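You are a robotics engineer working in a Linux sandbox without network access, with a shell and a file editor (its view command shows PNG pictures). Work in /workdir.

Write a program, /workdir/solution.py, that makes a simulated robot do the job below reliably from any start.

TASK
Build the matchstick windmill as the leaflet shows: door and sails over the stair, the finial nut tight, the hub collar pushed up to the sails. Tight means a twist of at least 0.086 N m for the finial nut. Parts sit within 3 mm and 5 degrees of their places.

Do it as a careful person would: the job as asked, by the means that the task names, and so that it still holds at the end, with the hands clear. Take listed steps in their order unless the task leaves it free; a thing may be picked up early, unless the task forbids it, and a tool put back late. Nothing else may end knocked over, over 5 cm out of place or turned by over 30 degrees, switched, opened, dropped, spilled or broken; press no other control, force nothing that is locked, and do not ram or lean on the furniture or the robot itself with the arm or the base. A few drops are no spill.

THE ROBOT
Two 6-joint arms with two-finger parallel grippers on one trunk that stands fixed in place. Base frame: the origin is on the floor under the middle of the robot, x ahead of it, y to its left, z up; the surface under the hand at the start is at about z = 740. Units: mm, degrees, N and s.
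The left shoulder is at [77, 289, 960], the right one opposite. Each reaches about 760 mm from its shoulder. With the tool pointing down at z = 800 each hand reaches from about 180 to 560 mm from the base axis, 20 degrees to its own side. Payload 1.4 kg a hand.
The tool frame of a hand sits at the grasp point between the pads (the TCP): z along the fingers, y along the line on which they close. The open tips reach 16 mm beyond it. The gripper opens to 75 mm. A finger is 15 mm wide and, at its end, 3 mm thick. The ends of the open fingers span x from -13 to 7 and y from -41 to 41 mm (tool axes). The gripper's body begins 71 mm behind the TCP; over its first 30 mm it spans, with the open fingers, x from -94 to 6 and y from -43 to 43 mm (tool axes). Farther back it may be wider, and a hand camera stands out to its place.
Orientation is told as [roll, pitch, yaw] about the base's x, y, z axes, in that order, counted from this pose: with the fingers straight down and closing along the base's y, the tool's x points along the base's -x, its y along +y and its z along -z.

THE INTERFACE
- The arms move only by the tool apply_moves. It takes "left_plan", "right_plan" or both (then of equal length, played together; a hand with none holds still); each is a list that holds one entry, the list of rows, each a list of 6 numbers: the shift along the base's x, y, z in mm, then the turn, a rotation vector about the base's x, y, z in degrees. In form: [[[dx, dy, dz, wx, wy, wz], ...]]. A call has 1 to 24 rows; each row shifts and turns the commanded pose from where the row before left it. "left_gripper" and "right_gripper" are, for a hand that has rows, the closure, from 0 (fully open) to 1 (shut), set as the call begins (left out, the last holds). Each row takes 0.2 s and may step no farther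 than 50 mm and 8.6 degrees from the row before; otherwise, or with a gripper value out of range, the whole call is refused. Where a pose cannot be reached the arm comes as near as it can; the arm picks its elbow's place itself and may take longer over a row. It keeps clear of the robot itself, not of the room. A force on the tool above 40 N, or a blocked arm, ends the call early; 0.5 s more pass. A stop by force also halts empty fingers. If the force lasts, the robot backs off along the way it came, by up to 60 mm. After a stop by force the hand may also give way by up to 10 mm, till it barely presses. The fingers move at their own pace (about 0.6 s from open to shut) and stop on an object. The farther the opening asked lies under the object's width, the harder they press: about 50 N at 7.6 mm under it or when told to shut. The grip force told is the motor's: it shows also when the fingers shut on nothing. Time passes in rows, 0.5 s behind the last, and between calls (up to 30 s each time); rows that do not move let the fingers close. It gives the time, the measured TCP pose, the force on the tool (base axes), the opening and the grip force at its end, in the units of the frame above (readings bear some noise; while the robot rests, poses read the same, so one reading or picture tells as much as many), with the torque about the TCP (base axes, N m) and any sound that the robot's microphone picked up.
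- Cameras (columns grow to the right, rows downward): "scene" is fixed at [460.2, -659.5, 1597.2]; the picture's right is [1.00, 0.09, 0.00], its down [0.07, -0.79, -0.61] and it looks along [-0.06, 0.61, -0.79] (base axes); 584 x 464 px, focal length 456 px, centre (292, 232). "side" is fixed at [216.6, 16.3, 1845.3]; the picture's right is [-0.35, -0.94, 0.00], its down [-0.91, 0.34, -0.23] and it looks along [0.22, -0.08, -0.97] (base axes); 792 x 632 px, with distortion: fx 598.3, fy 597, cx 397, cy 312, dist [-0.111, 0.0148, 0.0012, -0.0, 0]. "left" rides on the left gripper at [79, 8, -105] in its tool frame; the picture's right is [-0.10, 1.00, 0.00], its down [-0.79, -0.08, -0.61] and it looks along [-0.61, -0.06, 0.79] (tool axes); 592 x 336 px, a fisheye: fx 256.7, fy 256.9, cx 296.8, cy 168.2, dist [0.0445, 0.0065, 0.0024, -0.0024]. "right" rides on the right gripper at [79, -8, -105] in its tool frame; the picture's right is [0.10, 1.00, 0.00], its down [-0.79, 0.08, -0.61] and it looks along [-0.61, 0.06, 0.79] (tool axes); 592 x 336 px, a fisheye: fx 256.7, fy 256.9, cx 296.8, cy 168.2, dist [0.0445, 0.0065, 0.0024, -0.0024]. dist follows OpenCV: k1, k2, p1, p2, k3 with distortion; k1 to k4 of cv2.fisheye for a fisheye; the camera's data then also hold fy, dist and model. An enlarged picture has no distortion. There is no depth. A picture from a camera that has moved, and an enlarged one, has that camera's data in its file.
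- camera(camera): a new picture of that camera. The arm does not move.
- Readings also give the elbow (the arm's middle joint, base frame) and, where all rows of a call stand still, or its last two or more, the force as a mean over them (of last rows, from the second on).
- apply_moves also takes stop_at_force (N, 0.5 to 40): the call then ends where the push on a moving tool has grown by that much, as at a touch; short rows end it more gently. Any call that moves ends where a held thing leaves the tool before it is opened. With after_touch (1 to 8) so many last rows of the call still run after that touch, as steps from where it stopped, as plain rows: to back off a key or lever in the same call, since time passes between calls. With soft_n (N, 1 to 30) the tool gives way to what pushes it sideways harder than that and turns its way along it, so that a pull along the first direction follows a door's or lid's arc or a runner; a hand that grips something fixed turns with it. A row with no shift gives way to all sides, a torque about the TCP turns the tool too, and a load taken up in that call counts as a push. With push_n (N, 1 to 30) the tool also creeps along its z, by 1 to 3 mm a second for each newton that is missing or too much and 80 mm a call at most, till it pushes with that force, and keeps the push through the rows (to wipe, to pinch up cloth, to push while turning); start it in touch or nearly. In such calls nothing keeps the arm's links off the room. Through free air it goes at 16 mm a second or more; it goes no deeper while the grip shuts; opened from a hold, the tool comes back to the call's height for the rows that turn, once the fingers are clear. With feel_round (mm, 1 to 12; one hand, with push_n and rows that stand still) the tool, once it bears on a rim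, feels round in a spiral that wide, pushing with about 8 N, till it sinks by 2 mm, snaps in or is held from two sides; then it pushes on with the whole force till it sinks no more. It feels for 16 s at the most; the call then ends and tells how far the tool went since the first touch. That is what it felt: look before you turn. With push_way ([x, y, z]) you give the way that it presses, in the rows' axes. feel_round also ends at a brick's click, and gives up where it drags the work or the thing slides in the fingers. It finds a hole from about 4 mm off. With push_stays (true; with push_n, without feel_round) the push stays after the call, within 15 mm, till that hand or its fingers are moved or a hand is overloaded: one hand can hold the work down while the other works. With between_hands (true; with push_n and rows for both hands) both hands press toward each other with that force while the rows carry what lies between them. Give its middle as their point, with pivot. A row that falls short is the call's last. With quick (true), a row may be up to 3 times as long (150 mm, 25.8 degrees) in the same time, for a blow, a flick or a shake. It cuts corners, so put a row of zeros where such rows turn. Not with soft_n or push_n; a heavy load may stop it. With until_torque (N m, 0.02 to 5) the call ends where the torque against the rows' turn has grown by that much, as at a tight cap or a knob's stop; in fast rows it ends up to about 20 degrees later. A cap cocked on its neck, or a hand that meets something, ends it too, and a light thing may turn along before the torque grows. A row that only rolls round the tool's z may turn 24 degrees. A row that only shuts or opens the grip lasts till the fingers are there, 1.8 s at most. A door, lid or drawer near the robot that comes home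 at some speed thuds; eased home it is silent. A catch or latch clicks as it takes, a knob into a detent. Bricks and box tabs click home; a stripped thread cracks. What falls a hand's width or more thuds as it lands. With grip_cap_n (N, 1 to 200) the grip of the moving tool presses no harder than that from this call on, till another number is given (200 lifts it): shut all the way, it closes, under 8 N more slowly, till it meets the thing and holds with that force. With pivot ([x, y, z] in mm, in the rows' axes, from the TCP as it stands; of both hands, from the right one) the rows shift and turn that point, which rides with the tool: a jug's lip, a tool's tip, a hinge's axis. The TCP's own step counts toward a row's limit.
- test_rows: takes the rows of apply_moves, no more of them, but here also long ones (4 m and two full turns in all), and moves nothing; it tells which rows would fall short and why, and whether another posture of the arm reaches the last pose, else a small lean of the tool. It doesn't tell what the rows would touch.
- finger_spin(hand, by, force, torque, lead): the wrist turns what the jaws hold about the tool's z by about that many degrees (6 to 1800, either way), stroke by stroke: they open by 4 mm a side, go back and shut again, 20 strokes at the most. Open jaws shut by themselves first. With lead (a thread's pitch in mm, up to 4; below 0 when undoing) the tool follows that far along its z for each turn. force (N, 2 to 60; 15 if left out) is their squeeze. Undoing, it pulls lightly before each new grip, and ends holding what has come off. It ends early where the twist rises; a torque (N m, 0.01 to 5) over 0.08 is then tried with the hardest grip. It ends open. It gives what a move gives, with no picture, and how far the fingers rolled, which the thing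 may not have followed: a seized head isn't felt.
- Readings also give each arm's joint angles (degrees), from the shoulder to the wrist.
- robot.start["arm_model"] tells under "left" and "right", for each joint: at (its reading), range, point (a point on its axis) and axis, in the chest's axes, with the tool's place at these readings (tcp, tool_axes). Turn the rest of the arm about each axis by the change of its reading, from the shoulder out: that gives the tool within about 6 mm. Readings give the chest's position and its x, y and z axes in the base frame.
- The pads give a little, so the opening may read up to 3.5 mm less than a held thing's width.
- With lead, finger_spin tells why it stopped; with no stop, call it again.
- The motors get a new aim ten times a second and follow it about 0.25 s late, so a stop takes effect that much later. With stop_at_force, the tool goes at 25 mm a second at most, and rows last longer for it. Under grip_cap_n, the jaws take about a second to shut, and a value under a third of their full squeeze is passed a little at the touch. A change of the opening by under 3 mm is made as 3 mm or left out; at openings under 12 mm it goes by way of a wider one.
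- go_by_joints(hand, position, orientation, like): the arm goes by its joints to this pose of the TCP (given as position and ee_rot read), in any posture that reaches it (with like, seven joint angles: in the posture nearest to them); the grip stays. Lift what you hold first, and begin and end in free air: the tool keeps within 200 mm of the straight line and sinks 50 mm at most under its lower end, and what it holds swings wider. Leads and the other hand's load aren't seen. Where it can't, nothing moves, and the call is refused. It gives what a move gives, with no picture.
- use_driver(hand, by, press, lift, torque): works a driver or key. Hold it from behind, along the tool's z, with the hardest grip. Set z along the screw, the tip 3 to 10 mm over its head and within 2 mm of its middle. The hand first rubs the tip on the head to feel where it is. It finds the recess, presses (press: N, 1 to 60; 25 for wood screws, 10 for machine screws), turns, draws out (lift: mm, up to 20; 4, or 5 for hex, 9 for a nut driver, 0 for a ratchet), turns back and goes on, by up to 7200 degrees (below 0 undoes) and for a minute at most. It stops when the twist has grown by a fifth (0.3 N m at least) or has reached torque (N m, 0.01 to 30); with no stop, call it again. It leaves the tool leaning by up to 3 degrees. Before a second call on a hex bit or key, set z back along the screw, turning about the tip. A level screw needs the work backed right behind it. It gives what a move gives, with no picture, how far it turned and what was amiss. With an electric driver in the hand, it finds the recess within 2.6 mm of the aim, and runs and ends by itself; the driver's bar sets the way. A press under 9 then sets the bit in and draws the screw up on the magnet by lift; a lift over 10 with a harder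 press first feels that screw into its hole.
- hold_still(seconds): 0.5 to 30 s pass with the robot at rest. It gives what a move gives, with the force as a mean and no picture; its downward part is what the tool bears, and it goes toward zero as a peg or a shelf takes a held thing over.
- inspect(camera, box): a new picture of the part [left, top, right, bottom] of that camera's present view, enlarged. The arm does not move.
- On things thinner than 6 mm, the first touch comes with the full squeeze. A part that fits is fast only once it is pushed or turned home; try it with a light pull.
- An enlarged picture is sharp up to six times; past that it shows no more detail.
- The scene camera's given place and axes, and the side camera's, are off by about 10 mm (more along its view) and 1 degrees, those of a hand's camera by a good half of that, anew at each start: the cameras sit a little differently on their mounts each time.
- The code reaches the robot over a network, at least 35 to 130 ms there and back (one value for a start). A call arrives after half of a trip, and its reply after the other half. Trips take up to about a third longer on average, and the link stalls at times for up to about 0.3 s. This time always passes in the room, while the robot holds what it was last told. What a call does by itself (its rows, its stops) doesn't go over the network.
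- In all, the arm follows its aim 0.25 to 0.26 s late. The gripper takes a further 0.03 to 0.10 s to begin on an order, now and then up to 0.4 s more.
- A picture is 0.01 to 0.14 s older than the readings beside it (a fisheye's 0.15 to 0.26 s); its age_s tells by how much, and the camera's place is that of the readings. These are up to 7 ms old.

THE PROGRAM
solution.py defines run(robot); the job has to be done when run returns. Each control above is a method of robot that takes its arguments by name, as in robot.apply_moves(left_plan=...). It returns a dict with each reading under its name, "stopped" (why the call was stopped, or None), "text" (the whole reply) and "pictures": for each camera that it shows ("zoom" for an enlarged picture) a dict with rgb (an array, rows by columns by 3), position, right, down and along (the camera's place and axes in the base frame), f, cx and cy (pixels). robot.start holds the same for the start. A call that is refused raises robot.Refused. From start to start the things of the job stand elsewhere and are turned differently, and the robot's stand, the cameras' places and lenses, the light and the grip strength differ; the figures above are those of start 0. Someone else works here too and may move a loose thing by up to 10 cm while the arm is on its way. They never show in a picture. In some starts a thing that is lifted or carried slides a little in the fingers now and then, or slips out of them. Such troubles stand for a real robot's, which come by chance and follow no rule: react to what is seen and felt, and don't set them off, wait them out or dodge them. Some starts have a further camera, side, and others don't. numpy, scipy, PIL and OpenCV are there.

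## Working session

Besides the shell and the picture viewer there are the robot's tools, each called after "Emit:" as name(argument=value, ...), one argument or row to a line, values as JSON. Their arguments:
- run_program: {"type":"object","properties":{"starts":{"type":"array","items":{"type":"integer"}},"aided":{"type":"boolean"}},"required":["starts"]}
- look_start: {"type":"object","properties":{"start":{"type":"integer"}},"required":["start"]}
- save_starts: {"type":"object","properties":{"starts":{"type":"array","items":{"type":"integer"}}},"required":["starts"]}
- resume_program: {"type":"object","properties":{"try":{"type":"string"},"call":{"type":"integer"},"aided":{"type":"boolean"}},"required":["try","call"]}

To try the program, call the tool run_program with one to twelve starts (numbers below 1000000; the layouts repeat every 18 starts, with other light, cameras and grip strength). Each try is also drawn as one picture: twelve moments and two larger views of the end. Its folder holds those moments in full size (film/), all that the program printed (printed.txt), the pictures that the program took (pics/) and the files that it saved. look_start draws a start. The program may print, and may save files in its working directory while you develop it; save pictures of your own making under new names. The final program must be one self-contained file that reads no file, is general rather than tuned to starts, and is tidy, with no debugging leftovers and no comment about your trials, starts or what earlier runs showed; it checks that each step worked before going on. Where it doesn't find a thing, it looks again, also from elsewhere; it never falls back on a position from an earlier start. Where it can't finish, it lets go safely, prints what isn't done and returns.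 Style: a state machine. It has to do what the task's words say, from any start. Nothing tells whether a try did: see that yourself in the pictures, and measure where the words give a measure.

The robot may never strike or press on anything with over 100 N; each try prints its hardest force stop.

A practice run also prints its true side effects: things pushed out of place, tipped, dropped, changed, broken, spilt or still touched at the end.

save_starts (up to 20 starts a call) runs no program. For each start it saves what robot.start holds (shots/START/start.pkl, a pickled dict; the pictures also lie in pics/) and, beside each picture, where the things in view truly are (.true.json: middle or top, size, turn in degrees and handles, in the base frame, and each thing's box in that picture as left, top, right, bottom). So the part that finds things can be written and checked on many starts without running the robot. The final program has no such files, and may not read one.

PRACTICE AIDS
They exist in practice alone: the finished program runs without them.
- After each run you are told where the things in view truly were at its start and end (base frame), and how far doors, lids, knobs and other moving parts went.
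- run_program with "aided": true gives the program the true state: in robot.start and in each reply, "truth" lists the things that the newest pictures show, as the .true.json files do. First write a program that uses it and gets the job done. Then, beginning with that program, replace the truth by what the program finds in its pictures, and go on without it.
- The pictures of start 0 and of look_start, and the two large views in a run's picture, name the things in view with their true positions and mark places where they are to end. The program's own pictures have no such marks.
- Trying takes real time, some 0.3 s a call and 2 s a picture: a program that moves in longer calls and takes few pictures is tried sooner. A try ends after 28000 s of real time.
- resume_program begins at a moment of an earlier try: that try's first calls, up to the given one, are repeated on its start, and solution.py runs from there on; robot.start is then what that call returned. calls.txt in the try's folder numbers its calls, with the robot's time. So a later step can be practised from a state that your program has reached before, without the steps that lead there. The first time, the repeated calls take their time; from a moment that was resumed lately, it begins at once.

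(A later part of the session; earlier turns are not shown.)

View /workdir/tmp/a.png

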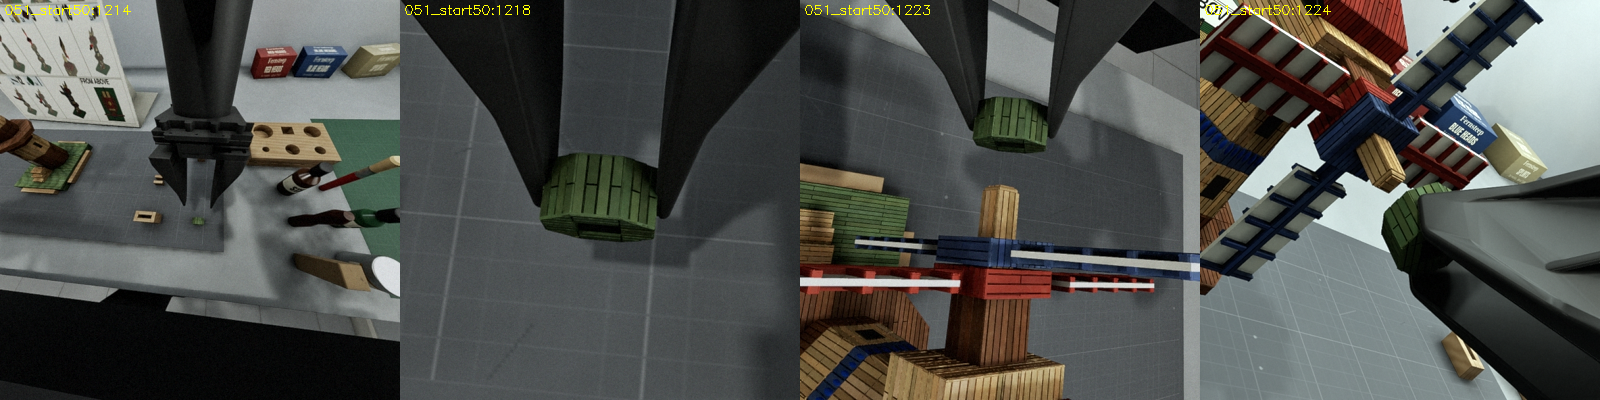

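```bash
cd /workdir; cat solution.py; echo; wc -l src/*.py; ls runs | tail; df -h . | tail -1
```

```text
import sys; sys.path.insert(0,'/workdir/dev')
from exp import *
def run(robot):
    drive(robot,resume=('050_start50',1094),stop=lambda j,n: n=='recover' and len(G.ev)>5)

   121 src/a_geometry.py
   176 src/b_arm.py
   137 src/c_shapes.py
   117 src/d_kit.py
   400 src/e_vision.py
   102 src/f_space.py
   240 src/g_hand.py
   412 src/h_scene.py
   276 src/i_parts.py
   247 src/j_plan.py
   401 src/k_find.py
   346 src/l_work.py
   188 src/m_screw.py
   238 src/n_job.py
  3401 total
049_start51
049_start52
049_start53
050_start48
050_start49
050_start50
050_start51
050_start52
050_start53
051_start50
/dev/vda        252G   14G   69G  17% /
```

```bash
cd /workdir; cat src/k_find.py
```

```text
from j_plan import *

# ----------------------------------------------------------------------------
# Finding loose parts: guess poses from the colours, then fit them to the edges
# ----------------------------------------------------------------------------

LEVEL = spread([3, 3, 0.3], [0.3, 0.3, 6])
LEANING = spread(3, 8)
# The middles of the patches, on a hand's own side of the board, in which it looks the table over.
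PATCHES = [(110, 85), (-110, 85), (-110, 255), (110, 255), (110, 425), (-110, 425)]


class Missing(Trouble):
    """A part is not where it was thought to be."""

    def __init__(self, part):
        super().__init__(f"the {part.name} is not where it was")
        part.forget()


class Elsewhere(Trouble):
    """A part is seen, but lies otherwise than was thought."""


class Unseen(Trouble):
    """The pictures do not show a part well enough."""


class Evidence:
    """For each pixel of a view, how much likelier it shows each material than the empty table."""

    def __init__(self, view, board, known, backdrop):
        self.view = view
        rgb = view.plain(view.target)
        costs = costs_of(cv2.GaussianBlur(rgb, (0, 0), 1.0)[::2, ::2])
        empty = np.minimum(costs[..., [MAT, TABLE, BLACK]].min(2), 3)
        uv = 2.0 * np.stack(np.indices(empty.shape)[::-1], -1).reshape(-1, 2)
        rim = (view.cast(uv, [board])[1] == RIM).reshape(empty.shape).astype(np.uint8)
        rim = cv2.dilate(rim, np.ones((3, 3))) > 0
        empty[rim] = np.minimum(empty[rim], costs[rim][:, [RIM, BEECH, WOOD]].min(1))
        self.odds = np.clip(empty[..., None] - costs[..., :BEECH], -2.5, 2.5).astype(np.float16)
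        self.odds[..., STEEL:] = np.maximum(self.odds[..., STEEL:], -1) + 0.3
        least = costs[..., :STEEL].min(2, keepdims=True)
        self.colours = ((costs[..., :STEEL] < least + 0.5) & (least < empty[..., None] - 1)
                        & ~view.covered(backdrop)[::2, ::2, None])
        self.free = np.ones(empty.shape, bool)
        self.cover(view.screens + list(known))

    def cover(self, bodies):
        mask = cv2.dilate(self.view.covered(bodies).astype(np.uint8), np.ones((7, 7)))
        self.free = self.free & (mask[::2, ::2] == 0)

    def look_up(self, uv, materials):
        """The odds of materials at pixels, and whether the pixels tell anything."""
        u, v = np.moveaxis(np.clip(uv / 2 + 0.5, 0, np.array(self.free.shape[::-1]) - 1).astype(int), -1, 0)
        return self.odds[v, u, materials], self.view.shows(uv, 0) & self.free[v, u]

    def nearness(self, depth):
        """How much larger an area at some depth shows than at the view's target."""
        return np.clip(self.view.local(self.view.target)[2] / depth, 0.7, 1.4) ** 2

    def weigh(self, skin, poses):
        """For a stack of poses, roughly: the odds summed over the part's area, and the share of it in view."""
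        view, out = self.view, np.zeros((2, len(poses)))
        near = np.flatnonzero(view.shows(view.project(poses[:, :3, 3]), -90) & (view.local(poses[:, :3, 3])[:, 2] > 30))
        if len(near):
            local = (inv(view.pose) @ poses[near]).astype(np.float32)
            ways = ((local[:, None, :3, 3] @ local[:, :3, :3])[:, 0] @ skin.WAYS.T).argmax(1)
            points = apply(local, skin.points[ways])
            odds, seen = self.look_up(points[..., :2] / points[..., 2:] * view.f + view.middle, skin.materials[ways])
            areas = skin.areas[ways] * self.nearness(points[..., 2].mean(1))
            out[:, near] = (seen * odds).mean(1, dtype=float) * areas, seen.mean(1)
        return out

    def weigh_closely(self, body):
        """The odds summed over the area that a body covers, and that area, in square mm."""
        view, step = self.view, max(0.6, body.shape.radius / 50)
        scale = view.f / max(view.local(body.centre)[2], 30)
        corners = np.clip(view.project(apply(body.pose, body.shape.corners)), 0, view.size)
        uv = np.stack(np.meshgrid(*(np.arange(low, high, step * scale) for low, high in
                                    zip(corners.min(0), corners.max(0)))), -1).reshape(-1, 2)
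        materials = view.cast(uv, [body])[1]
        odds, seen = self.look_up(uv[materials != OTHER], materials[materials != OTHER])
        return np.array([odds[seen].sum(dtype=float), seen.sum()]) * step ** 2 * self.nearness(view.f / scale)


class Sighting:
    """A part fitted to some views, and how well the colours and the edges bear that out."""

    def __init__(self, part, at, doubt, evidence, others, reach, start=None):
        fit = fit_shape(part.shape, at, doubt, [e.view for e in evidence], others, reach, start)
        odds, area = sum(e.weigh_closely(Body(part.shape, fit.pose)) for e in evidence)
        self.pose, self.doubt, self.share = fit.pose, fit.doubt, fit.share
        self.evidence, self.colour = [copy.copy(e) for e in evidence], odds / (area + 1)
        self.merit = odds / 100 + 0.1 * fit.count * (2 - 1 / max(fit.share, 0.05))
        self.good = self.share > 0.45 and self.colour > 0.2 and fit.count > 12
        self.sharp = self.share > (0.58 if self.colour > -0.8 else 0.7) and fit.count > 30
        self.lead = np.inf

    def sights(self):
        return np.array([unit(self.pose[:3, 3] - e.view.pose[:3, 3]) for e in self.evidence])


class Finder:
    """Finds where the loose parts lie."""

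    def __init__(self, scene):
        self.scene, self.random = scene, np.random.default_rng(0)

    def evidence(self, view, part=None):
        scene = self.scene
        known = scene.bodies([scene.board, part]) + scene.presumed([part])
        return Evidence(view, scene.board, known, [scene.surroundings])

    def floor(self, points):
        """The height of the table, the board, the cleats or the ground under some points."""
        local = points[..., :2] - self.scene.board.pose[:2, 3]
        on_board = (np.abs(local) < BOARD_SIZE / 2).all(-1)
        beyond = np.abs(local - GROUND_ON_BOARD[:2, 3]) - GROUND_SIZE[:2] / 2
        on_cleat = (beyond.max(-1) < 10) & (beyond.min(-1) < -10)
        return MAT_HEIGHT + BOARD_THICKNESS * (on_board - 1.0) + np.where(beyond.max(-1) < 0, GROUND_SIZE[2], 8 * on_cleat)

    def settle(self, part, poses):
        """Lets poses down onto what lies under them, and tells where that is flat; there the part lies level."""
        outline = np.vstack([part.shape.corners, part.skin.samples[:60]])
        flat = np.ptp(self.floor(apply(poses, outline)), axis=1) == 0
        up = (poses[:, :3, :3] @ part.ups[(poses[:, 2, :3] @ part.ups.T).argmax(1)][..., None])[..., 0]
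        tilt = np.arccos(np.clip(up[:, 2], -1, 1))
        poses = part.turned(poses, unit(np.cross(up, Z)) * (tilt * (flat | (tilt < 4 * DEG)))[:, None])
        points = apply(poses, outline)
        poses[:, 2, 3] += (self.floor(points) - points[..., 2]).max(1)
        return poses, flat

    def traces(self, part, evidence):
        """The lines of sight, as eyes and rays, to pixels of the part's most telling colour."""
        eyes, rays, board = [], [], self.scene.board.pose[:3, 3]
        for e in evidence:
            mask = e.free & e.colours[..., part.colour]
            uv = 2.0 * np.argwhere(cv2.erode(mask.astype(np.uint8), np.ones((2, 2))))[:, ::-1]
            uv = uv[(np.abs(e.view.on_plane(uv, MAT_HEIGHT) - board)[:, :2] < BOARD_SIZE / 2 + [130, 200]).all(1)]
            rays.append(e.view.rays(uv))
            eyes.append(np.tile(e.view.pose[:3, 3], (len(uv), 1)))
        return np.vstack(eyes), np.vstack(rays)

    def guesses(self, part, eyes, rays):
        """For each line of sight, a chance pose in which it would meet that colour on the part."""
        random, count, board = self.random, len(rays), self.scene.board.pose[:3, 3]
        spots = meet_level(eyes, rays, MAT_HEIGHT + 10)
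        rests = np.array([rest for rest, _ in part.rests])
        rests = rests[np.maximum(random.integers(-len(rests) // 3, len(rests), count), 0)]
        poses = pose(turn(Z, random.uniform(0, 2 * np.pi, count)), spots) @ rests
        beyond = np.abs(spots - board)[:, :2] - BOARD_SIZE / 2
        outward = np.eye(3)[beyond.argmax(1)] * np.sign(spots - board)
        tilt = random.uniform(-25, 40, count).clip(0) * DEG * (np.abs(beyond.max(1)) < part.shape.radius + 10)
        poses = part.turned(poses, np.cross(Z, outward) * tilt[:, None])
        own = random.choice(part.skin.samples[part.skin.sample_materials == part.colour], count)
        for _ in range(2):
            points = apply(self.settle(part, poses)[0], own[:, None])[:, 0]
            poses[:, :3, 3] += meet_level(eyes, rays, points[:, 2:]) - points
        return self.settle(part, poses)[0]

    def scores(self, part, evidence, poses):
        odds, shown = sum(e.weigh(part.skin, poses) for e in evidence)
        inside = self.scene.surroundings.shape.distance(poses[:, :3, 3] - self.scene.board.pose[:3, 3]) < -8
        return np.where(inside, -np.inf, odds / np.maximum(shown, 1))

    def likeliest(self, part, evidence, poses):
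        """Improves guesses by the colours alone, and gives the best few that are turned unlike."""
        for width in (1, 0.7, 0.5, 0.35, 0.25, 0.15, 0):
            scores, best = self.scores(part, evidence, poses), []
            for k in np.argsort(-scores)[:300]:
                if len(best) < 7 and all(part.apart(poses[k], poses[b])[1] > 30 for b in best):
                    best.append(k)
            if width:
                steps = self.random.normal(size=(len(best) * 40, 6)) * width
                steps *= self.random.uniform(0.2, 1.2, (len(steps), 1))
                steps *= np.r_[[0.2 * part.shape.radius] * 3, 10 * DEG, 10 * DEG, 20 * DEG]
                tries = shift(steps[:, :3]) @ part.turned(np.repeat(poses[best], 40, 0), steps[:, 3:])
                poses = np.vstack([poses[best], self.settle(part, tries)[0]])
        return [poses[k] for k in best if scores[k] > 0.7 * scores[best[0]] > 0][:4]

    def shown(self, part, at, evidence):
        return np.array([e.weigh(part.skin, at[None])[1, 0] for e in evidence])

    def showing(self, part, at, evidence):
        """The few views that show most of a part at a pose."""
        shown = self.shown(part, at, evidence)
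        return [evidence[k] for k in np.argsort(-shown)[:5] if shown[k] > 0.3]

    def sight_resting(self, part, at, evidence):
        poses, flat = self.settle(part, at[None])
        return Sighting(part, poses[0], LEVEL if flat[0] else LEANING, evidence, self.scene.bodies([part]), 4)

    def best_of(self, part, sightings):
        """The best of some sightings, with its lead over those that are turned otherwise."""
        best = max(sightings, key=lambda s: s.merit)
        best.lead = min([best.merit - s.merit for s in sightings if part.apart(s.pose, best.pose)[1] > 20], default=np.inf)
        return best

    def sight_leaning(self, part, at, evidence):
        return Sighting(part, at, LEANING, evidence, self.scene.bodies([part]), 4)

    def propped(self, part, sighting):
        """A sighting in which the part leans on something unknown, if that fits clearly better."""
        best, hinges = sighting, 9 * DEG * turn(Z, np.arange(6) * 60 * DEG)[:, 0]
        while best.share < 0.75:
            poses = np.vstack([best.pose[None], part.turned(np.array([best.pose] * len(hinges)), hinges)])
            lowest = apply(poses, part.shape.corners)[..., 2].min(1)
            poses[:, 2, 3] += lowest[0] - lowest
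            better = max((self.sight_leaning(part, at, best.evidence) for at in poses), key=lambda s: s.merit)
            if better.merit < best.merit or better.share < best.share + 0.06:
                break
            best = better
        return best if best.share > max(0.55, sighting.share + 0.15) else sighting

    def rivals(self, part, sighting):
        """The sightings of the ways to lie that look much like this one."""
        poses, level = [sighting.pose @ turned for turned in part.lookalikes], part.tilt(sighting.pose) < 2 * DEG
        sight, steepest = self.sight_resting if level else self.sight_leaning, max(part.tilt(sighting.pose), 14 * DEG)
        return [sight(part, at, sighting.evidence) for at in poses if part.tilt(at) < steepest + 4 * DEG]

    def identify(self, part, evidence, near=None):
        """The best sighting of a part in some views, if need be only near a point; None if it is not there."""
        eyes, rays = self.traces(part, evidence)
        if near is not None:
            close = norm(np.cross(near - eyes, rays)) < part.shape.radius + 10
            eyes, rays = eyes[close], rays[close]
        spots = meet_level(eyes, rays, MAT_HEIGHT + 10)
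        for _ in range(5):
            if len(rays) < 12:
                break
            _, cell, crowd = np.unique(spots[:, :2] // 30, axis=0, return_inverse=True, return_counts=True)
            chance = 1 / (crowd[cell.ravel()] + 40.0)
            picked = self.random.choice(len(rays), 700, p=chance / chance.sum())
            poses = self.guesses(part, eyes[picked], rays[picked])
            close = norm(spots - spots[picked[self.scores(part, evidence, poses).argmax()]]) < max(part.shape.radius, 30)
            picked = self.random.choice(np.flatnonzero(close), 600)
            poses = self.likeliest(part, evidence, self.guesses(part, eyes[picked], rays[picked]))
            if poses and (showing := self.showing(part, poses[0], evidence)):
                found = [self.sight_resting(part, at, showing) for at in poses]
                best = self.best_of(part, found)
                if best.colour > 0.6 and (part.handled or near is not None):
                    best = self.propped(part, best)
                    found = [best] + [s for s in found if part.apart(s.pose, best.pose)[1] > 20]
                if best.share > 0.35:
                    best = self.best_of(part, found + self.rivals(part, best))
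                if best.good:
                    return best
            eyes, rays, spots = eyes[~close], rays[~close], spots[~close]
        return None

    def record(self, part, sighting):
        part.pose, part.sighting = sighting.pose, sighting
        part.in_holder = part.holder is not None and part.apart(part.pose, self.scene.board.pose @ part.holder)[0] < 4
        note('seen', part, sighting)  #dev

    def record_all(self, views, wanted=None):
        """Notes every part that is not yet known and shows in some views, the showiest first."""
        evidence = [self.evidence(view, wanted) for view in views]
        order = [part for part in self.scene.parts if part.holder is None or part is wanted]
        for part in 2 * sorted(order, key=lambda part: -part.showiness):
            if part.pose is None and (sighting := self.identify(part, evidence)):
                self.record(part, sighting)
                for e in evidence:
                    e.cover([part])

    def look_in_holder(self, part):
        """Looks from both sides whether a part stands in its holder."""
        scene, evidence = self.scene, []
        held = Body(part.shape, scene.board.pose @ part.holder)
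        hand = scene.hands[int(held.centre[1] < 150)]
        scene.park(scene.other(hand))
        for swing in np.radians([45, -35] + self.random.uniform(-10, 10, 2)):
            with contextlib.suppress(NoWay):
                view = scene.look_along(hand, held.centre, part.shape.radius + 30, turn(Z, swing) @ (0.75, 0, -0.66), 300)
                evidence.append(self.evidence(view, part))
                sighting = Sighting(part, held.pose, spread(1, 2), evidence, scene.bodies([part]), 3)
                note('holder', sighting.share, sighting.colour)  #dev
                if (sighting.good or sighting.sharp and sighting.colour > 0) and part.apart(sighting.pose, held.pose)[0] < 3:
                    self.record(part, sighting)

    def view_of_patch(self, hand, point, swing=0.0):
        self.scene.park(self.scene.other(hand))
        return self.scene.look_along(hand, point, 150, turn(Z, hand.bearing(point) + swing) @ (0.6, 0, -0.8))

    def survey(self, swing=0.0):
        """Looks the whole table over."""
        views = []
        for hand, (x, y) in itertools.product(self.scene.hands, PATCHES):
            with contextlib.suppress(NoWay):
                views.append(self.view_of_patch(hand, apply(self.scene.board.pose, (x, y * hand.side, 0)), swing))
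        self.record_all(views)

    def search(self, part):
        """Looks for a part round where it was last and then all over the table, from changing directions."""
        scene = self.scene
        if part.holder is not None:
            self.look_in_holder(part)
            part.last_place = (scene.board.pose @ part.holder)[:3, 3]
        points = apply(scene.board.pose, [(x, y * side, 0) for side in (1, -1) for x, y in PATCHES])
        if part.last_place is not None:
            points = np.vstack([(*part.last_place[:2], MAT_HEIGHT), points[np.argsort(norm(points - part.last_place))]])
        for swing in np.radians([0, 50, -50] + self.random.uniform(-10, 10, 3)):
            views = []
            for point in points:
                if part.pose is not None:
                    return
                with contextlib.suppress(NoWay):
                    views = views[-3:] + [self.view_of_patch(scene.hands[int(point[1] < 200 * swing)], point, swing)]
                    self.record_all(views, part)
        if part.pose is None:
            raise Unseen(f"the {part.name} is not to be found")

    def is_clear(self, part):
        """Whether the views so far leave no doubt how a part lies."""
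        sighting = part.sighting
        if sighting is None or part.in_holder:
            return True
        sights, plain = sighting.sights(), part.tilt(part.pose) < 2 * DEG and not part.handled
        return (sighting.lead > 2 and self.shown(part, part.pose, sighting.evidence).max() > 0.7
                and (plain or (sights @ sights.T).min() < np.cos(25 * DEG)))

    def view_from_elsewhere(self, part):
        """A close view of a part from a direction unlike those from which it has been seen."""
        scene, options = self.scene, []
        for hand in scene.hands:
            tools, sights = scene.viewpoints(hand, part.centre, (230, 300, 380))
            costs = (4 * (unit(sights) @ part.sighting.sights().T).max(1) + norm(sights) / 300
                     + 3 * (unit(sights)[:, 2] + 0.6) ** 2)
            options.append((np.sort(costs)[:8].mean() if len(costs) else np.inf, hand, tools, costs))
        for _, hand, tools, costs in sorted(options, key=lambda option: option[0]):
            with contextlib.suppress(NoWay):
                scene.park(scene.other(hand))
                scene.go_to_best(hand, tools, costs, apply(part.pose, part.skin.samples[:12]), [part])
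                return scene.look(hand, part.centre, part.shape.radius + 35)
        raise NoWay(f"no camera gets a view of the {part.name}")

    def examine(self, part):
        """Looks at a part from further directions until it is clear how it lies."""
        for _ in range(3):
            if not self.is_clear(part):
                new = self.evidence(self.view_from_elsewhere(part), part)
                stayed = new.weigh(part.skin, part.pose[None])[0, 0] > 0
                sighting = self.identify(part, [new] + part.sighting.evidence[:4 * stayed], part.centre)
                if sighting is None:
                    raise Missing(part)
                self.record(part, sighting)

    def confirm(self, hand, part):
        """Checks and refines a loose part's pose from where a hand is, if the camera has a view of it."""
        evidence = [self.evidence(self.scene.look(hand, part.centre, part.shape.radius + 25), part)]
        doubt = spread(1, 2) if part.in_holder else LEVEL / 3 if part.tilt(part.pose) < 2 * DEG else spread(1.5, 3)
        sighting = Sighting(part, part.pose, doubt, evidence, self.scene.bodies([part]), 4)
        note('confirm', part, sighting)  #dev
        if self.shown(part, part.pose, evidence)[0] < 0.15:
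            return

        def is_near(found):
            return np.less(part.apart(found.pose, part.pose), (5, 12)).all()

        if not (is_near(sighting) and (sighting.sharp or sighting.share > (0.35 if part.in_holder else 0.5)
                                       and sighting.colour > 0.2)):
            found = self.identify(part, evidence)
            if found and not is_near(found):
                self.record(part, found)
                raise Elsewhere(f"the {part.name} lies otherwise than was thought")
            if not found and not (is_near(sighting) and sighting.share > 0.42 and sighting.colour > -0.5):
                raise Missing(part)
            sighting = sighting if sighting.share > 0.35 and is_near(sighting) else found
        part.pose = sighting.pose

    def sight_load(self, hand, views, thorough=False):
        """Finds how a part sits in a hand, also after it has slid or turned between the pads."""
        part, tool = hand.load.part, views[0].tool
        evidence, others = [self.evidence(view, part) for view in views], self.scene.bodies([part])
        doubt = oriented(spread([2.5, 0.5, 2.5], [1.2, 5, 1.2]), tool)

        def sight(at, slack=1):
            return Sighting(part, at, carried(doubt * slack, at[:3, 3] - tool[:3, 3]), evidence, others, 3)

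        def departure(poses):
            return norm(gaps(poses @ inv(hand.load.pose), tool[None]) * [1, 1, 1, 30, 30, 30]) / 4

        found = [sight(tool @ hand.load.pose)]
        if found[0].share < 0.6 or not found[0].good:
            slides = np.stack(np.meshgrid(range(-15, 16, 3), 0, range(-15, 22, 3)), -1).reshape(-1, 3)
            poses = (tool @ pose(turn(Y, np.arange(-48, 49, 6) * DEG)[:, None], slides)
                     @ hand.load.pose).reshape(-1, 4, 4)
            scores = sum(e.weigh(part.skin, poses)[0] for e in evidence) / 100 - departure(poses)
            for _ in range(4):
                best = poses[scores.argmax()]
                found.append(sight(best, 4))
                scores[norm(gaps(poses, best[None]) * [1, 1, 1, 30, 30, 30]) < 7] = -np.inf
        best = max(found, key=lambda s: s.merit - departure(s.pose[None])[0])
        if thorough:
            rival = max([sight(best.pose @ turned) for turned in part.lookalikes] + [best], key=lambda s: s.merit)
            best = rival if rival.merit > best.merit + 2 else best
        note('load', part, best, tool @ hand.load.pose, len(found))  #dev
        if not best.sharp and (best.share < 0.35 or best.colour < 0):
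            raise Unseen(f"the {part.name} is not seen in the hand")
        hand.load.pose = inv(tool) @ best.pose
```

```bash
cd /workdir; cat src/l_work.py
```

```text
from k_find import *

# ----------------------------------------------------------------------------
# Handling: taking a part, setting it down, and joining it to the mill
# ----------------------------------------------------------------------------

GRIP_FORCE = 25.0
BLOCKED = 7.0           # how far the fingers may miss a grasp without something being in their way
SEATED = 0.9            # how far a part may fall short of its seat
# How far, between two looks, the ground may move, the tower's top, a part on it (upright or level) and a held part.
GROUND_PLAY, TOWER_PLAY = spread([0.5, 0.5, 0.1], [0.1, 0.1, 0.5]), spread([1, 1, 0.4], [1, 1, 2])
SEAT_PLAY = {False: spread(0.3, [0.7, 0.7, 1.5]), True: spread([1.5, 0.6, 0.6], 1.5)}
GRIP_PLAY = spread([1, 0.25, 1], [0.7, 2, 0.7])


class Fitter:
    """Takes parts and puts them together."""

    def __init__(self, scene, finder):
        self.scene, self.finder = scene, finder

    def reach_in(self, hand, tool):
        """Goes from the stand-off to a grasp: first into line, then along the fingers."""
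        near = tool @ shift(0, 0, -20)
        nearer = tool @ shift(0, 0, -4)
        hand.follow(hand.joints_along(np.vstack([straight(hand.tool, near, 6), straight(near, nearer, 4),
                                                 straight(nearer, tool, 1.1)])))
        for tolerance, beyond in ((2.5, 0), (4.5, 0.6)):
            missed = gap(hand.tool, tool)
            if tolerance < norm(missed[:3]) < 1.6 * BLOCKED:
                hand.glide(moved(tool, beyond * missed), 2)

    def close_on(self, hand, part, width, force=GRIP_FORCE):
        hand.squeeze(force)
        note('closed', hand.opening, width)  #dev
        if not max(width - 4.5, 0.8) < hand.opening < width + 1.2:
            raise Trouble(f"the fingers have not closed on the {part.name} as they should")

    def grip(self, part, move, tool):
        """Goes in from the stand-off and closes the fingers on a part."""
        hand = move.hand
        self.reach_in(hand, tool)
        missed = gap(np.eye(4), inv(hand.tool) @ tool)
        note('missed', missed)  #dev
        if norm(missed[:3]) > BLOCKED:
            hand.back_off(BACK_OFF - norm(missed[:3]))
            raise Trouble(f"something keeps the fingers from the {part.name}")
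        self.close_on(hand, part, move.grasp.width)
        hand.load = Load(part, move.grasp, small_motion(missed * [1, 0, 1, 0, 1, 0]) @ inv(move.grasp.tool))
        part.holder, part.sighting, part.in_holder, part.handled = None, None, False, True

    def take(self, part, move):
        """Grips a part and lifts it."""
        scene, hand = self.scene, move.hand
        skew = inv(part.pose) @ move.source
        scene.park(scene.other(hand))
        scene.travel(hand, move.source @ move.grasp.tool @ shift(0, 0, -BACK_OFF), move.pick_opening)
        self.finder.confirm(hand, part)
        self.grip(part, move, part.pose @ skew @ move.grasp.tool)
        hand.glide(part.lift(part.pose) @ hand.tool)
        part.pose = hand.tool @ hand.load.pose
        self.check_load(hand)

    def come_to_seat(self, part, move):
        """Stands off a part that is on its way to its seat, with the other camera watching."""
        scene, hand = self.scene, move.hand
        scene.park(scene.other(hand))
        scene.travel(hand, part.pose @ move.grasp.tool @ shift(0, 0, -BACK_OFF), move.pick_opening)
        points = apply(np.array([part.goal(), part.pose]), part.skin.samples[:10]).reshape(-1, 3)
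        scene.watch(scene.other(hand), points, [part, part.parent], [part.goal() @ move.grasp.tool])
        if self.check_seat(part, hand) is None:
            raise Missing(part)

    def check_load(self, hand):
        """Refines how a part sits in the hand, if the hand's own camera shows it well enough."""
        part = hand.load.part
        centre = apply(hand.tool @ hand.load.pose, part.shape.centre)
        with contextlib.suppress(Unseen):
            self.finder.sight_load(hand, [self.scene.look(hand, centre, part.shape.radius + 25)])

    def let_go(self, hand, opening):
        hand.grip(opening)
        hand.load = None
        hand.back_off(BACK_OFF)

    def set_down(self, move):
        """Leaves the held part on the mat."""
        hand, part = move.hand, move.hand.load.part
        self.scene.travel(hand, shift(LIFT * Z) @ move.target @ inv(hand.load.pose))
        self.check_load(hand)
        hand.glide(shift(8 * Z) @ move.target @ inv(hand.load.pose))
        hand.glide(shift(-1.5 * Z) @ move.target @ inv(hand.load.pose), 3)
        part.pose = self.finder.settle(part, (hand.tool @ hand.load.pose)[None])[0][0]
        self.let_go(hand, move.leave_opening)
        with contextlib.suppress(Elsewhere, Missing):
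            self.finder.confirm(hand, part)

    def get_clear(self, hand):
        """Takes a hand away from what it touches; it keeps a part unless that is caught on its seat."""
        hand.reset()
        if hand.load and hand.opening < max(hand.load.grasp.width - 6, 0.8):
            hand.load.part.pose = hand.tool @ hand.load.pose
            hand.load.part.forget()
            hand.load = None
        if hand.load and not hand.load.part.is_caught():
            part, at = hand.load.part, hand.tool @ hand.load.pose
            if part.is_at_seat(at) or apply(at, part.shape.corners)[:, 2].min() < MAT_HEIGHT + 20:
                hand.glide(part.lift(at) @ hand.tool, 3)
            return
        if hand.reply[f"{hand.name}_grasp_force"] > 3:
            hand.grip(hand.opening + 12)
        hand.load = None
        backs = np.array([0, 12, 24, 36])
        rooms = self.scene.room(hand, hand.tool @ shift(np.outer(-backs, Z)), enough=12)
        if rooms.argmax():
            hand.back_off(backs[rooms.argmax()])

    # Joining

    def views_of_joint(self, hand, part, at=None, strained=False):
        at = hand.tool @ hand.load.pose if at is None else at
        middle = (apply(at, part.shape.centre) + apply(part.goal(), part.mouth)) / 2
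        radius = max(part.shape.radius + 25, 55)
        return [self.scene.look(hand, middle, radius, strained), self.scene.look(self.scene.other(hand), middle, radius)]

    def disturbances(self, part, pushed):
        """The ways in which the tower may have given way, likeliest first, each with a handicap."""
        scene, height = self.scene, part.parent.centre[2]
        yield np.eye(4), 0
        for share in (0.5, 1) if part.level and pushed > 2 else ():
            yield scene.lean(share * pushed * part.way, height), 0.01
        if part.parent is not scene.ground:
            yield part.parent.place() @ inv(part.parent.pose), 0.06
        for angle in (-6, 6, -12, 12, -18, 18, -24, 24) if part.parent is not scene.ground else ():
            yield scene.twist(angle * DEG), 0.1

    def guess_joint(self, part, at, motion, view, reach, hand):
        """Guesses, by body, at a part, its parent, what else is on that, and the hand that holds it."""
        parent = part.parent
        play = (GROUND_PLAY if parent is self.scene.ground else TOWER_PLAY) * (reach / 2.5) ** 2
        guesses = {parent: Guess(parent.shape, motion @ parent.pose, play)}
        for other in self.scene.built_on(parent):
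            guesses[other] = Guess(other.shape, motion @ other.pose, SEAT_PLAY[other.level], guesses[parent])
        if hand:
            guesses[hand] = Guess(hand.gripper().shape, view.tool, spread(0.25, 0.1), view)
            guesses[part] = Guess(part.shape, at, oriented(GRIP_PLAY, view.tool), guesses[hand])
        else:
            guesses[part] = Guess(part.shape, motion @ at, spread(1.5, 3), guesses[parent])
        return guesses

    def share_of_mill(self, part, fits):
        """How well a part's parent, and what is on that, are seen."""
        own = [fits[body] for body in [part.parent, *self.scene.built_on(part.parent)]]
        return np.average([fit.share for fit in own], weights=[fit.expected + 1e-6 for fit in own])

    def fit_joint(self, part, at, views, reach, hand=None, pushed=0.0):
        """Fits a part together with the mill, however that has given way, and moves the views to match."""
        scene, tries = self.scene, []
        for motion, handicap in self.disturbances(part, pushed):
            if tries and max(tries)[0] > (0.55 if handicap > 0.05 else 0.8):
                break
            own = [copy.copy(view) for view in views]
            guesses = self.guess_joint(part, at, motion, own[0], reach, hand)
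            below = [Body(body.shape, motion @ body.pose) if body in scene.parts and body.built else body
                     for body in scene.standing(guesses)]
            fits = dict(zip(guesses, fit_together(list(guesses.values()), own, below, reach)))
            tries.append((self.share_of_mill(part, fits) - handicap, len(tries), fits, own))
        *_, fits, own = max(tries)
        views[:] = own
        note('joint', part, at, fits, views)  #dev
        return fits

    def take_over(self, part, fits, strained=False):
        """Notes the fitted poses. Under strain the mill gives way a little, so the parent's pose at rest is kept."""
        if not strained:
            self.scene.move(part.parent, fits[part.parent].pose)
        back = part.parent.pose @ inv(fits[part.parent].pose)
        for other in self.scene.built_on(part.parent):
            if fits[other].share > 0.4:
                self.scene.move(other, back @ fits[other].pose)
        self.scene.move(part, back @ fits[part].pose)

    def fit_held(self, hand, views, reaches, pushed):
        """Fits a held part at its joint, searching farther if need be; gives the fits and the views that go with them."""
        part, tries = hand.load.part, []
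        for reach in reaches:
            own = list(views)
            fits = self.fit_joint(part, own[0].tool @ hand.load.centred(), own, reach, hand, pushed)
            shares = fits[part].share, self.share_of_mill(part, fits), fits[hand].share
            tries.append((sum(shares), reach, fits, own))
            if min(shares[:2]) > 0.53:
                break
        return max(tries)[2:]

    def measure(self, hand, strained=False, thorough=False):
        """Finds the held part and the mill from both cameras; tells by how much the mill has given way."""
        part, views = hand.load.part, self.views_of_joint(hand, hand.load.part, strained=strained)
        pushed = part.miss(part.pose)[0] - part.miss(views[0].tool @ hand.load.pose)[0] if strained else 0
        fits, views = self.fit_held(hand, views, (4 if strained or thorough else 2.5, 8), pushed)
        if thorough or fits[part].share < (0.3 if strained and part.level else 0.5):
            self.finder.sight_load(hand, [copy.copy(view) for view in views], thorough)
            fits, views = self.fit_held(hand, views, (2.5,), pushed)
        if fits[part].share < (0.3 if strained else 0.42) or self.share_of_mill(part, fits) < 0.42:
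            raise Unseen(f"the {part.name} and its seat are not seen well")
        if fits[part].share > 0.5 or not strained:
            hand.load.pose = inv(views[0].tool) @ fits[part].pose
        if not strained:
            self.scene.adopt([hand, self.scene.other(hand)], views)
        given = norm(gap(part.parent.pose, fits[part.parent].pose)[:3])
        self.take_over(part, fits, strained)
        note('measured', part, strained)  #dev
        return given

    def hold_at(self, hand, short):
        """The tool's pose that holds the part so far short of its seat."""
        return hand.load.part.goal(short) @ inv(hand.load.pose)

    def present(self, move):
        """Brings the held part before its seat and the other camera to watch, and checks how it is held."""
        scene, hand, part = self.scene, move.hand, move.hand.load.part
        meant = hand.load.pose = hand.load.pose @ inv(move.target) @ part.goal(part.halt)
        scene.park(scene.other(hand))
        scene.travel(hand, self.hold_at(hand, part.depth + HOVER))
        points = apply(np.array([part.goal(0), part.goal(part.depth + 4)]), part.skin.samples[:10])
        ends = [about(part.goal()[:3, 3], turn(Z, angle)) @ self.hold_at(hand, part.halt)
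                for angle in sorted({0, part.twist / 2, part.twist}, key=abs)]
        scene.watch(scene.other(hand), points.reshape(-1, 3), [part.parent], ends + [ends[-1] @ shift(0, 0, -BACK_OFF)])
        self.measure(hand, thorough=True)
        return meant

    def enter(self, hand, misses):
        """Aims the held part's mouth at the tight place; tells whether it has found it.

        The aim allows for the misses of earlier tries, to which that of this try is added.
        """
        part = hand.load.part
        for hover in (4.5, 7, 9):
            hand.glide(part.skew() @ self.hold_at(hand, part.depth + hover), 3)
            if part.entered(hand.tool @ hand.load.pose) < part.gate - part.depth - 2:
                break
        self.measure(hand)
        gate = apply(part.skew() @ part.goal(part.gate - (0.7 if part.level else 0.3)), part.mouth)
        way = (part.skew() @ part.parent.pose)[:3, :3] @ part.way
        aside = 0.4 * (len(misses) > 2) * self.finder.random.normal(size=3) - sum(misses) / (len(misses) + 1.5)
        spot = gate + aside - (aside @ way) * way
        hand.peck(apply(hand.load.pose, part.mouth), spot, way, 4.5)
        misses.append(np.zeros(3))
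        note('peck', part.entered(hand.tool @ hand.load.pose), hand.force)  #dev
        if not part.level and 0 < part.entered(hand.tool @ hand.load.pose) < 3.5:
            hand.glide(self.hold_at(hand, part.gate - 6), 2)
        if part.entered(hand.tool @ hand.load.pose) < (-1 if part.level else 1):
            return False
        self.measure(hand, strained=True)
        note('entered', part.entered(part.pose), part.astray(part.pose))  #dev
        misses[-1] = np.clip(apply(part.pose, part.mouth) - spot, -3, 3)
        return part.entered(part.pose) > 1.5 or part.level and part.astray(part.pose) < 1.25

    def steering(self, part, rise):
        """The motion that lifts the front of the head by some degrees and turns it toward its place."""
        head, engaged = part.parent, part.entered(part.pose) > 3
        yaw = np.clip(gap(head.pose, head.place())[5], -3 * DEG, 3 * DEG) * engaged
        return self.scene.twist(yaw) @ about(apply(head.pose, 25 * X), turn(Y, rise * DEG))

    def press_down(self, hand):
        """Lowers the held part until it is at its seat or goes no farther; tells whether it would stay on."""
        part, stalls = hand.load.part, 0
        short = part.miss(part.pose)[0]
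        while short > SEATED + 0.6 * stalls and stalls < 3:
            hand.glide(self.hold_at(hand, -1.5 - 1.5 * stalls), 3)
            self.measure(hand, strained=True)
            before, short = short, part.miss(part.pose)[0]
            note('push', short, hand.force)  #dev
            stalls += before - short < 2
        return part.is_caught()

    def slide_on(self, hand):
        """Slides the held part along, step by step, as far as it goes easily; tells whether it would stay on."""
        part, stalls, given = hand.load.part, 0, 0
        short = part.miss(part.pose)[0]
        while short - part.halt > SEATED + 0.6 * stalls and stalls < (2 if part.is_caught() else 4):
            entered = part.entered(part.pose)
            if stalls and entered < 0.3:
                return False
            steering = self.steering(part, part.rise + (0, -1.2, 1, 0)[stalls])
            if given > 3.5:
                hand.glide(steering @ self.hold_at(hand, short - 1), 2)
            aim = self.hold_at(hand, max(short - np.clip(entered + 4, 5.5, 9), part.halt - 0.5 - stalls))
            hand.glide(steering @ (part.skew() if entered < 3 else np.eye(4)) @ aim, 3)
            try:
                given = self.measure(hand, strained=True)
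            except Unseen:
                part.pose = hand.tool @ hand.load.pose
                return entered > 2 and part.is_caught()
            before, short = short, part.miss(part.pose)[0]
            note('push', short, given, hand.force)  #dev
            stalls += before - short < 1.5
        if given > 3.5 and part.is_caught():
            hand.glide(self.steering(part, part.rise) @ self.hold_at(hand, short - 1.5), 2)
            with contextlib.suppress(Unseen):
                self.measure(hand, strained=True)
        return part.is_caught()

    def nudge(self, part, move):
        """Pushes a level part home with the finger tips. As it is not held, it finds its own way."""
        hand, tool = move.hand, move.grasp.tool
        self.reach_in(hand, part.pose @ tool)
        for beyond in (2, 2.5, 3, 4, 4):
            touch = part.pose @ shift(PUSH_GAP * part.way) @ tool
            way = gap(touch, self.steering(part, part.rise) @ part.goal(-PUSH_GAP - beyond) @ tool)
            hand.glide(touch, 2)
            hand.glide(moved(touch, way * min(1, 10 / norm(way[:3]))), 2)
            hand.glide(shift(-(PUSH_GAP + 3) * part.way) @ hand.tool, 1.5)
            part.pose = part.goal(max(part.miss(part.pose)[0] - 10, 0))
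            short = self.check_seat(part, hand)
            if short is None or short < SEATED:
                break
            hand.glide(part.pose @ tool, 3)
        hand.back_off(BACK_OFF)

    def check_seat(self, part, hand):
        """Finds from both cameras how far a part that is not held falls short of its seat; None if it is not there."""
        expected = np.clip(0 if part.pose is None else part.miss(part.pose)[0], 0, part.depth)
        views, part.built = self.views_of_joint(hand, part, part.goal(expected)), False
        fits = self.fit_joint(part, part.goal(expected), views, 3)
        if self.share_of_mill(part, fits) > 0.42 and fits[part].share < 0.7:
            self.take_over(part, fits)
            tries = [fit_shape(part.shape, part.goal(short), spread(1.5, 3), views, self.scene.standing([part]), 3)
                     for short in np.arange(0, part.depth + 2, 4)]
            best = max(tries, key=lambda fit: fit.share)
            if best.share > fits[part].share + 0.05:
                fits = self.fit_joint(part, best.pose, views, 2)
        if min(fits[part].share, self.share_of_mill(part, fits)) < 0.42 or fits[part].count < 15:
            part.forget()
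            return None
        self.scene.adopt([hand, self.scene.other(hand)], views)
        self.take_over(part, fits)
        note('seat', part, *part.miss(part.pose))  #dev
        return part.miss(part.pose)[0]

    def face_seat(self, part):
        """Puts both cameras where they see a part's seat from different sides."""
        scene, points = self.scene, apply(part.goal(), part.skin.samples[:16])
        first, second = self.finder.random.permutation(scene.hands)
        scene.park(second)
        scene.face(first, points, [part], (230, 290, 360), self.finder.random.uniform(30, 70) * DEG)
        scene.watch(second, points, [part])
```

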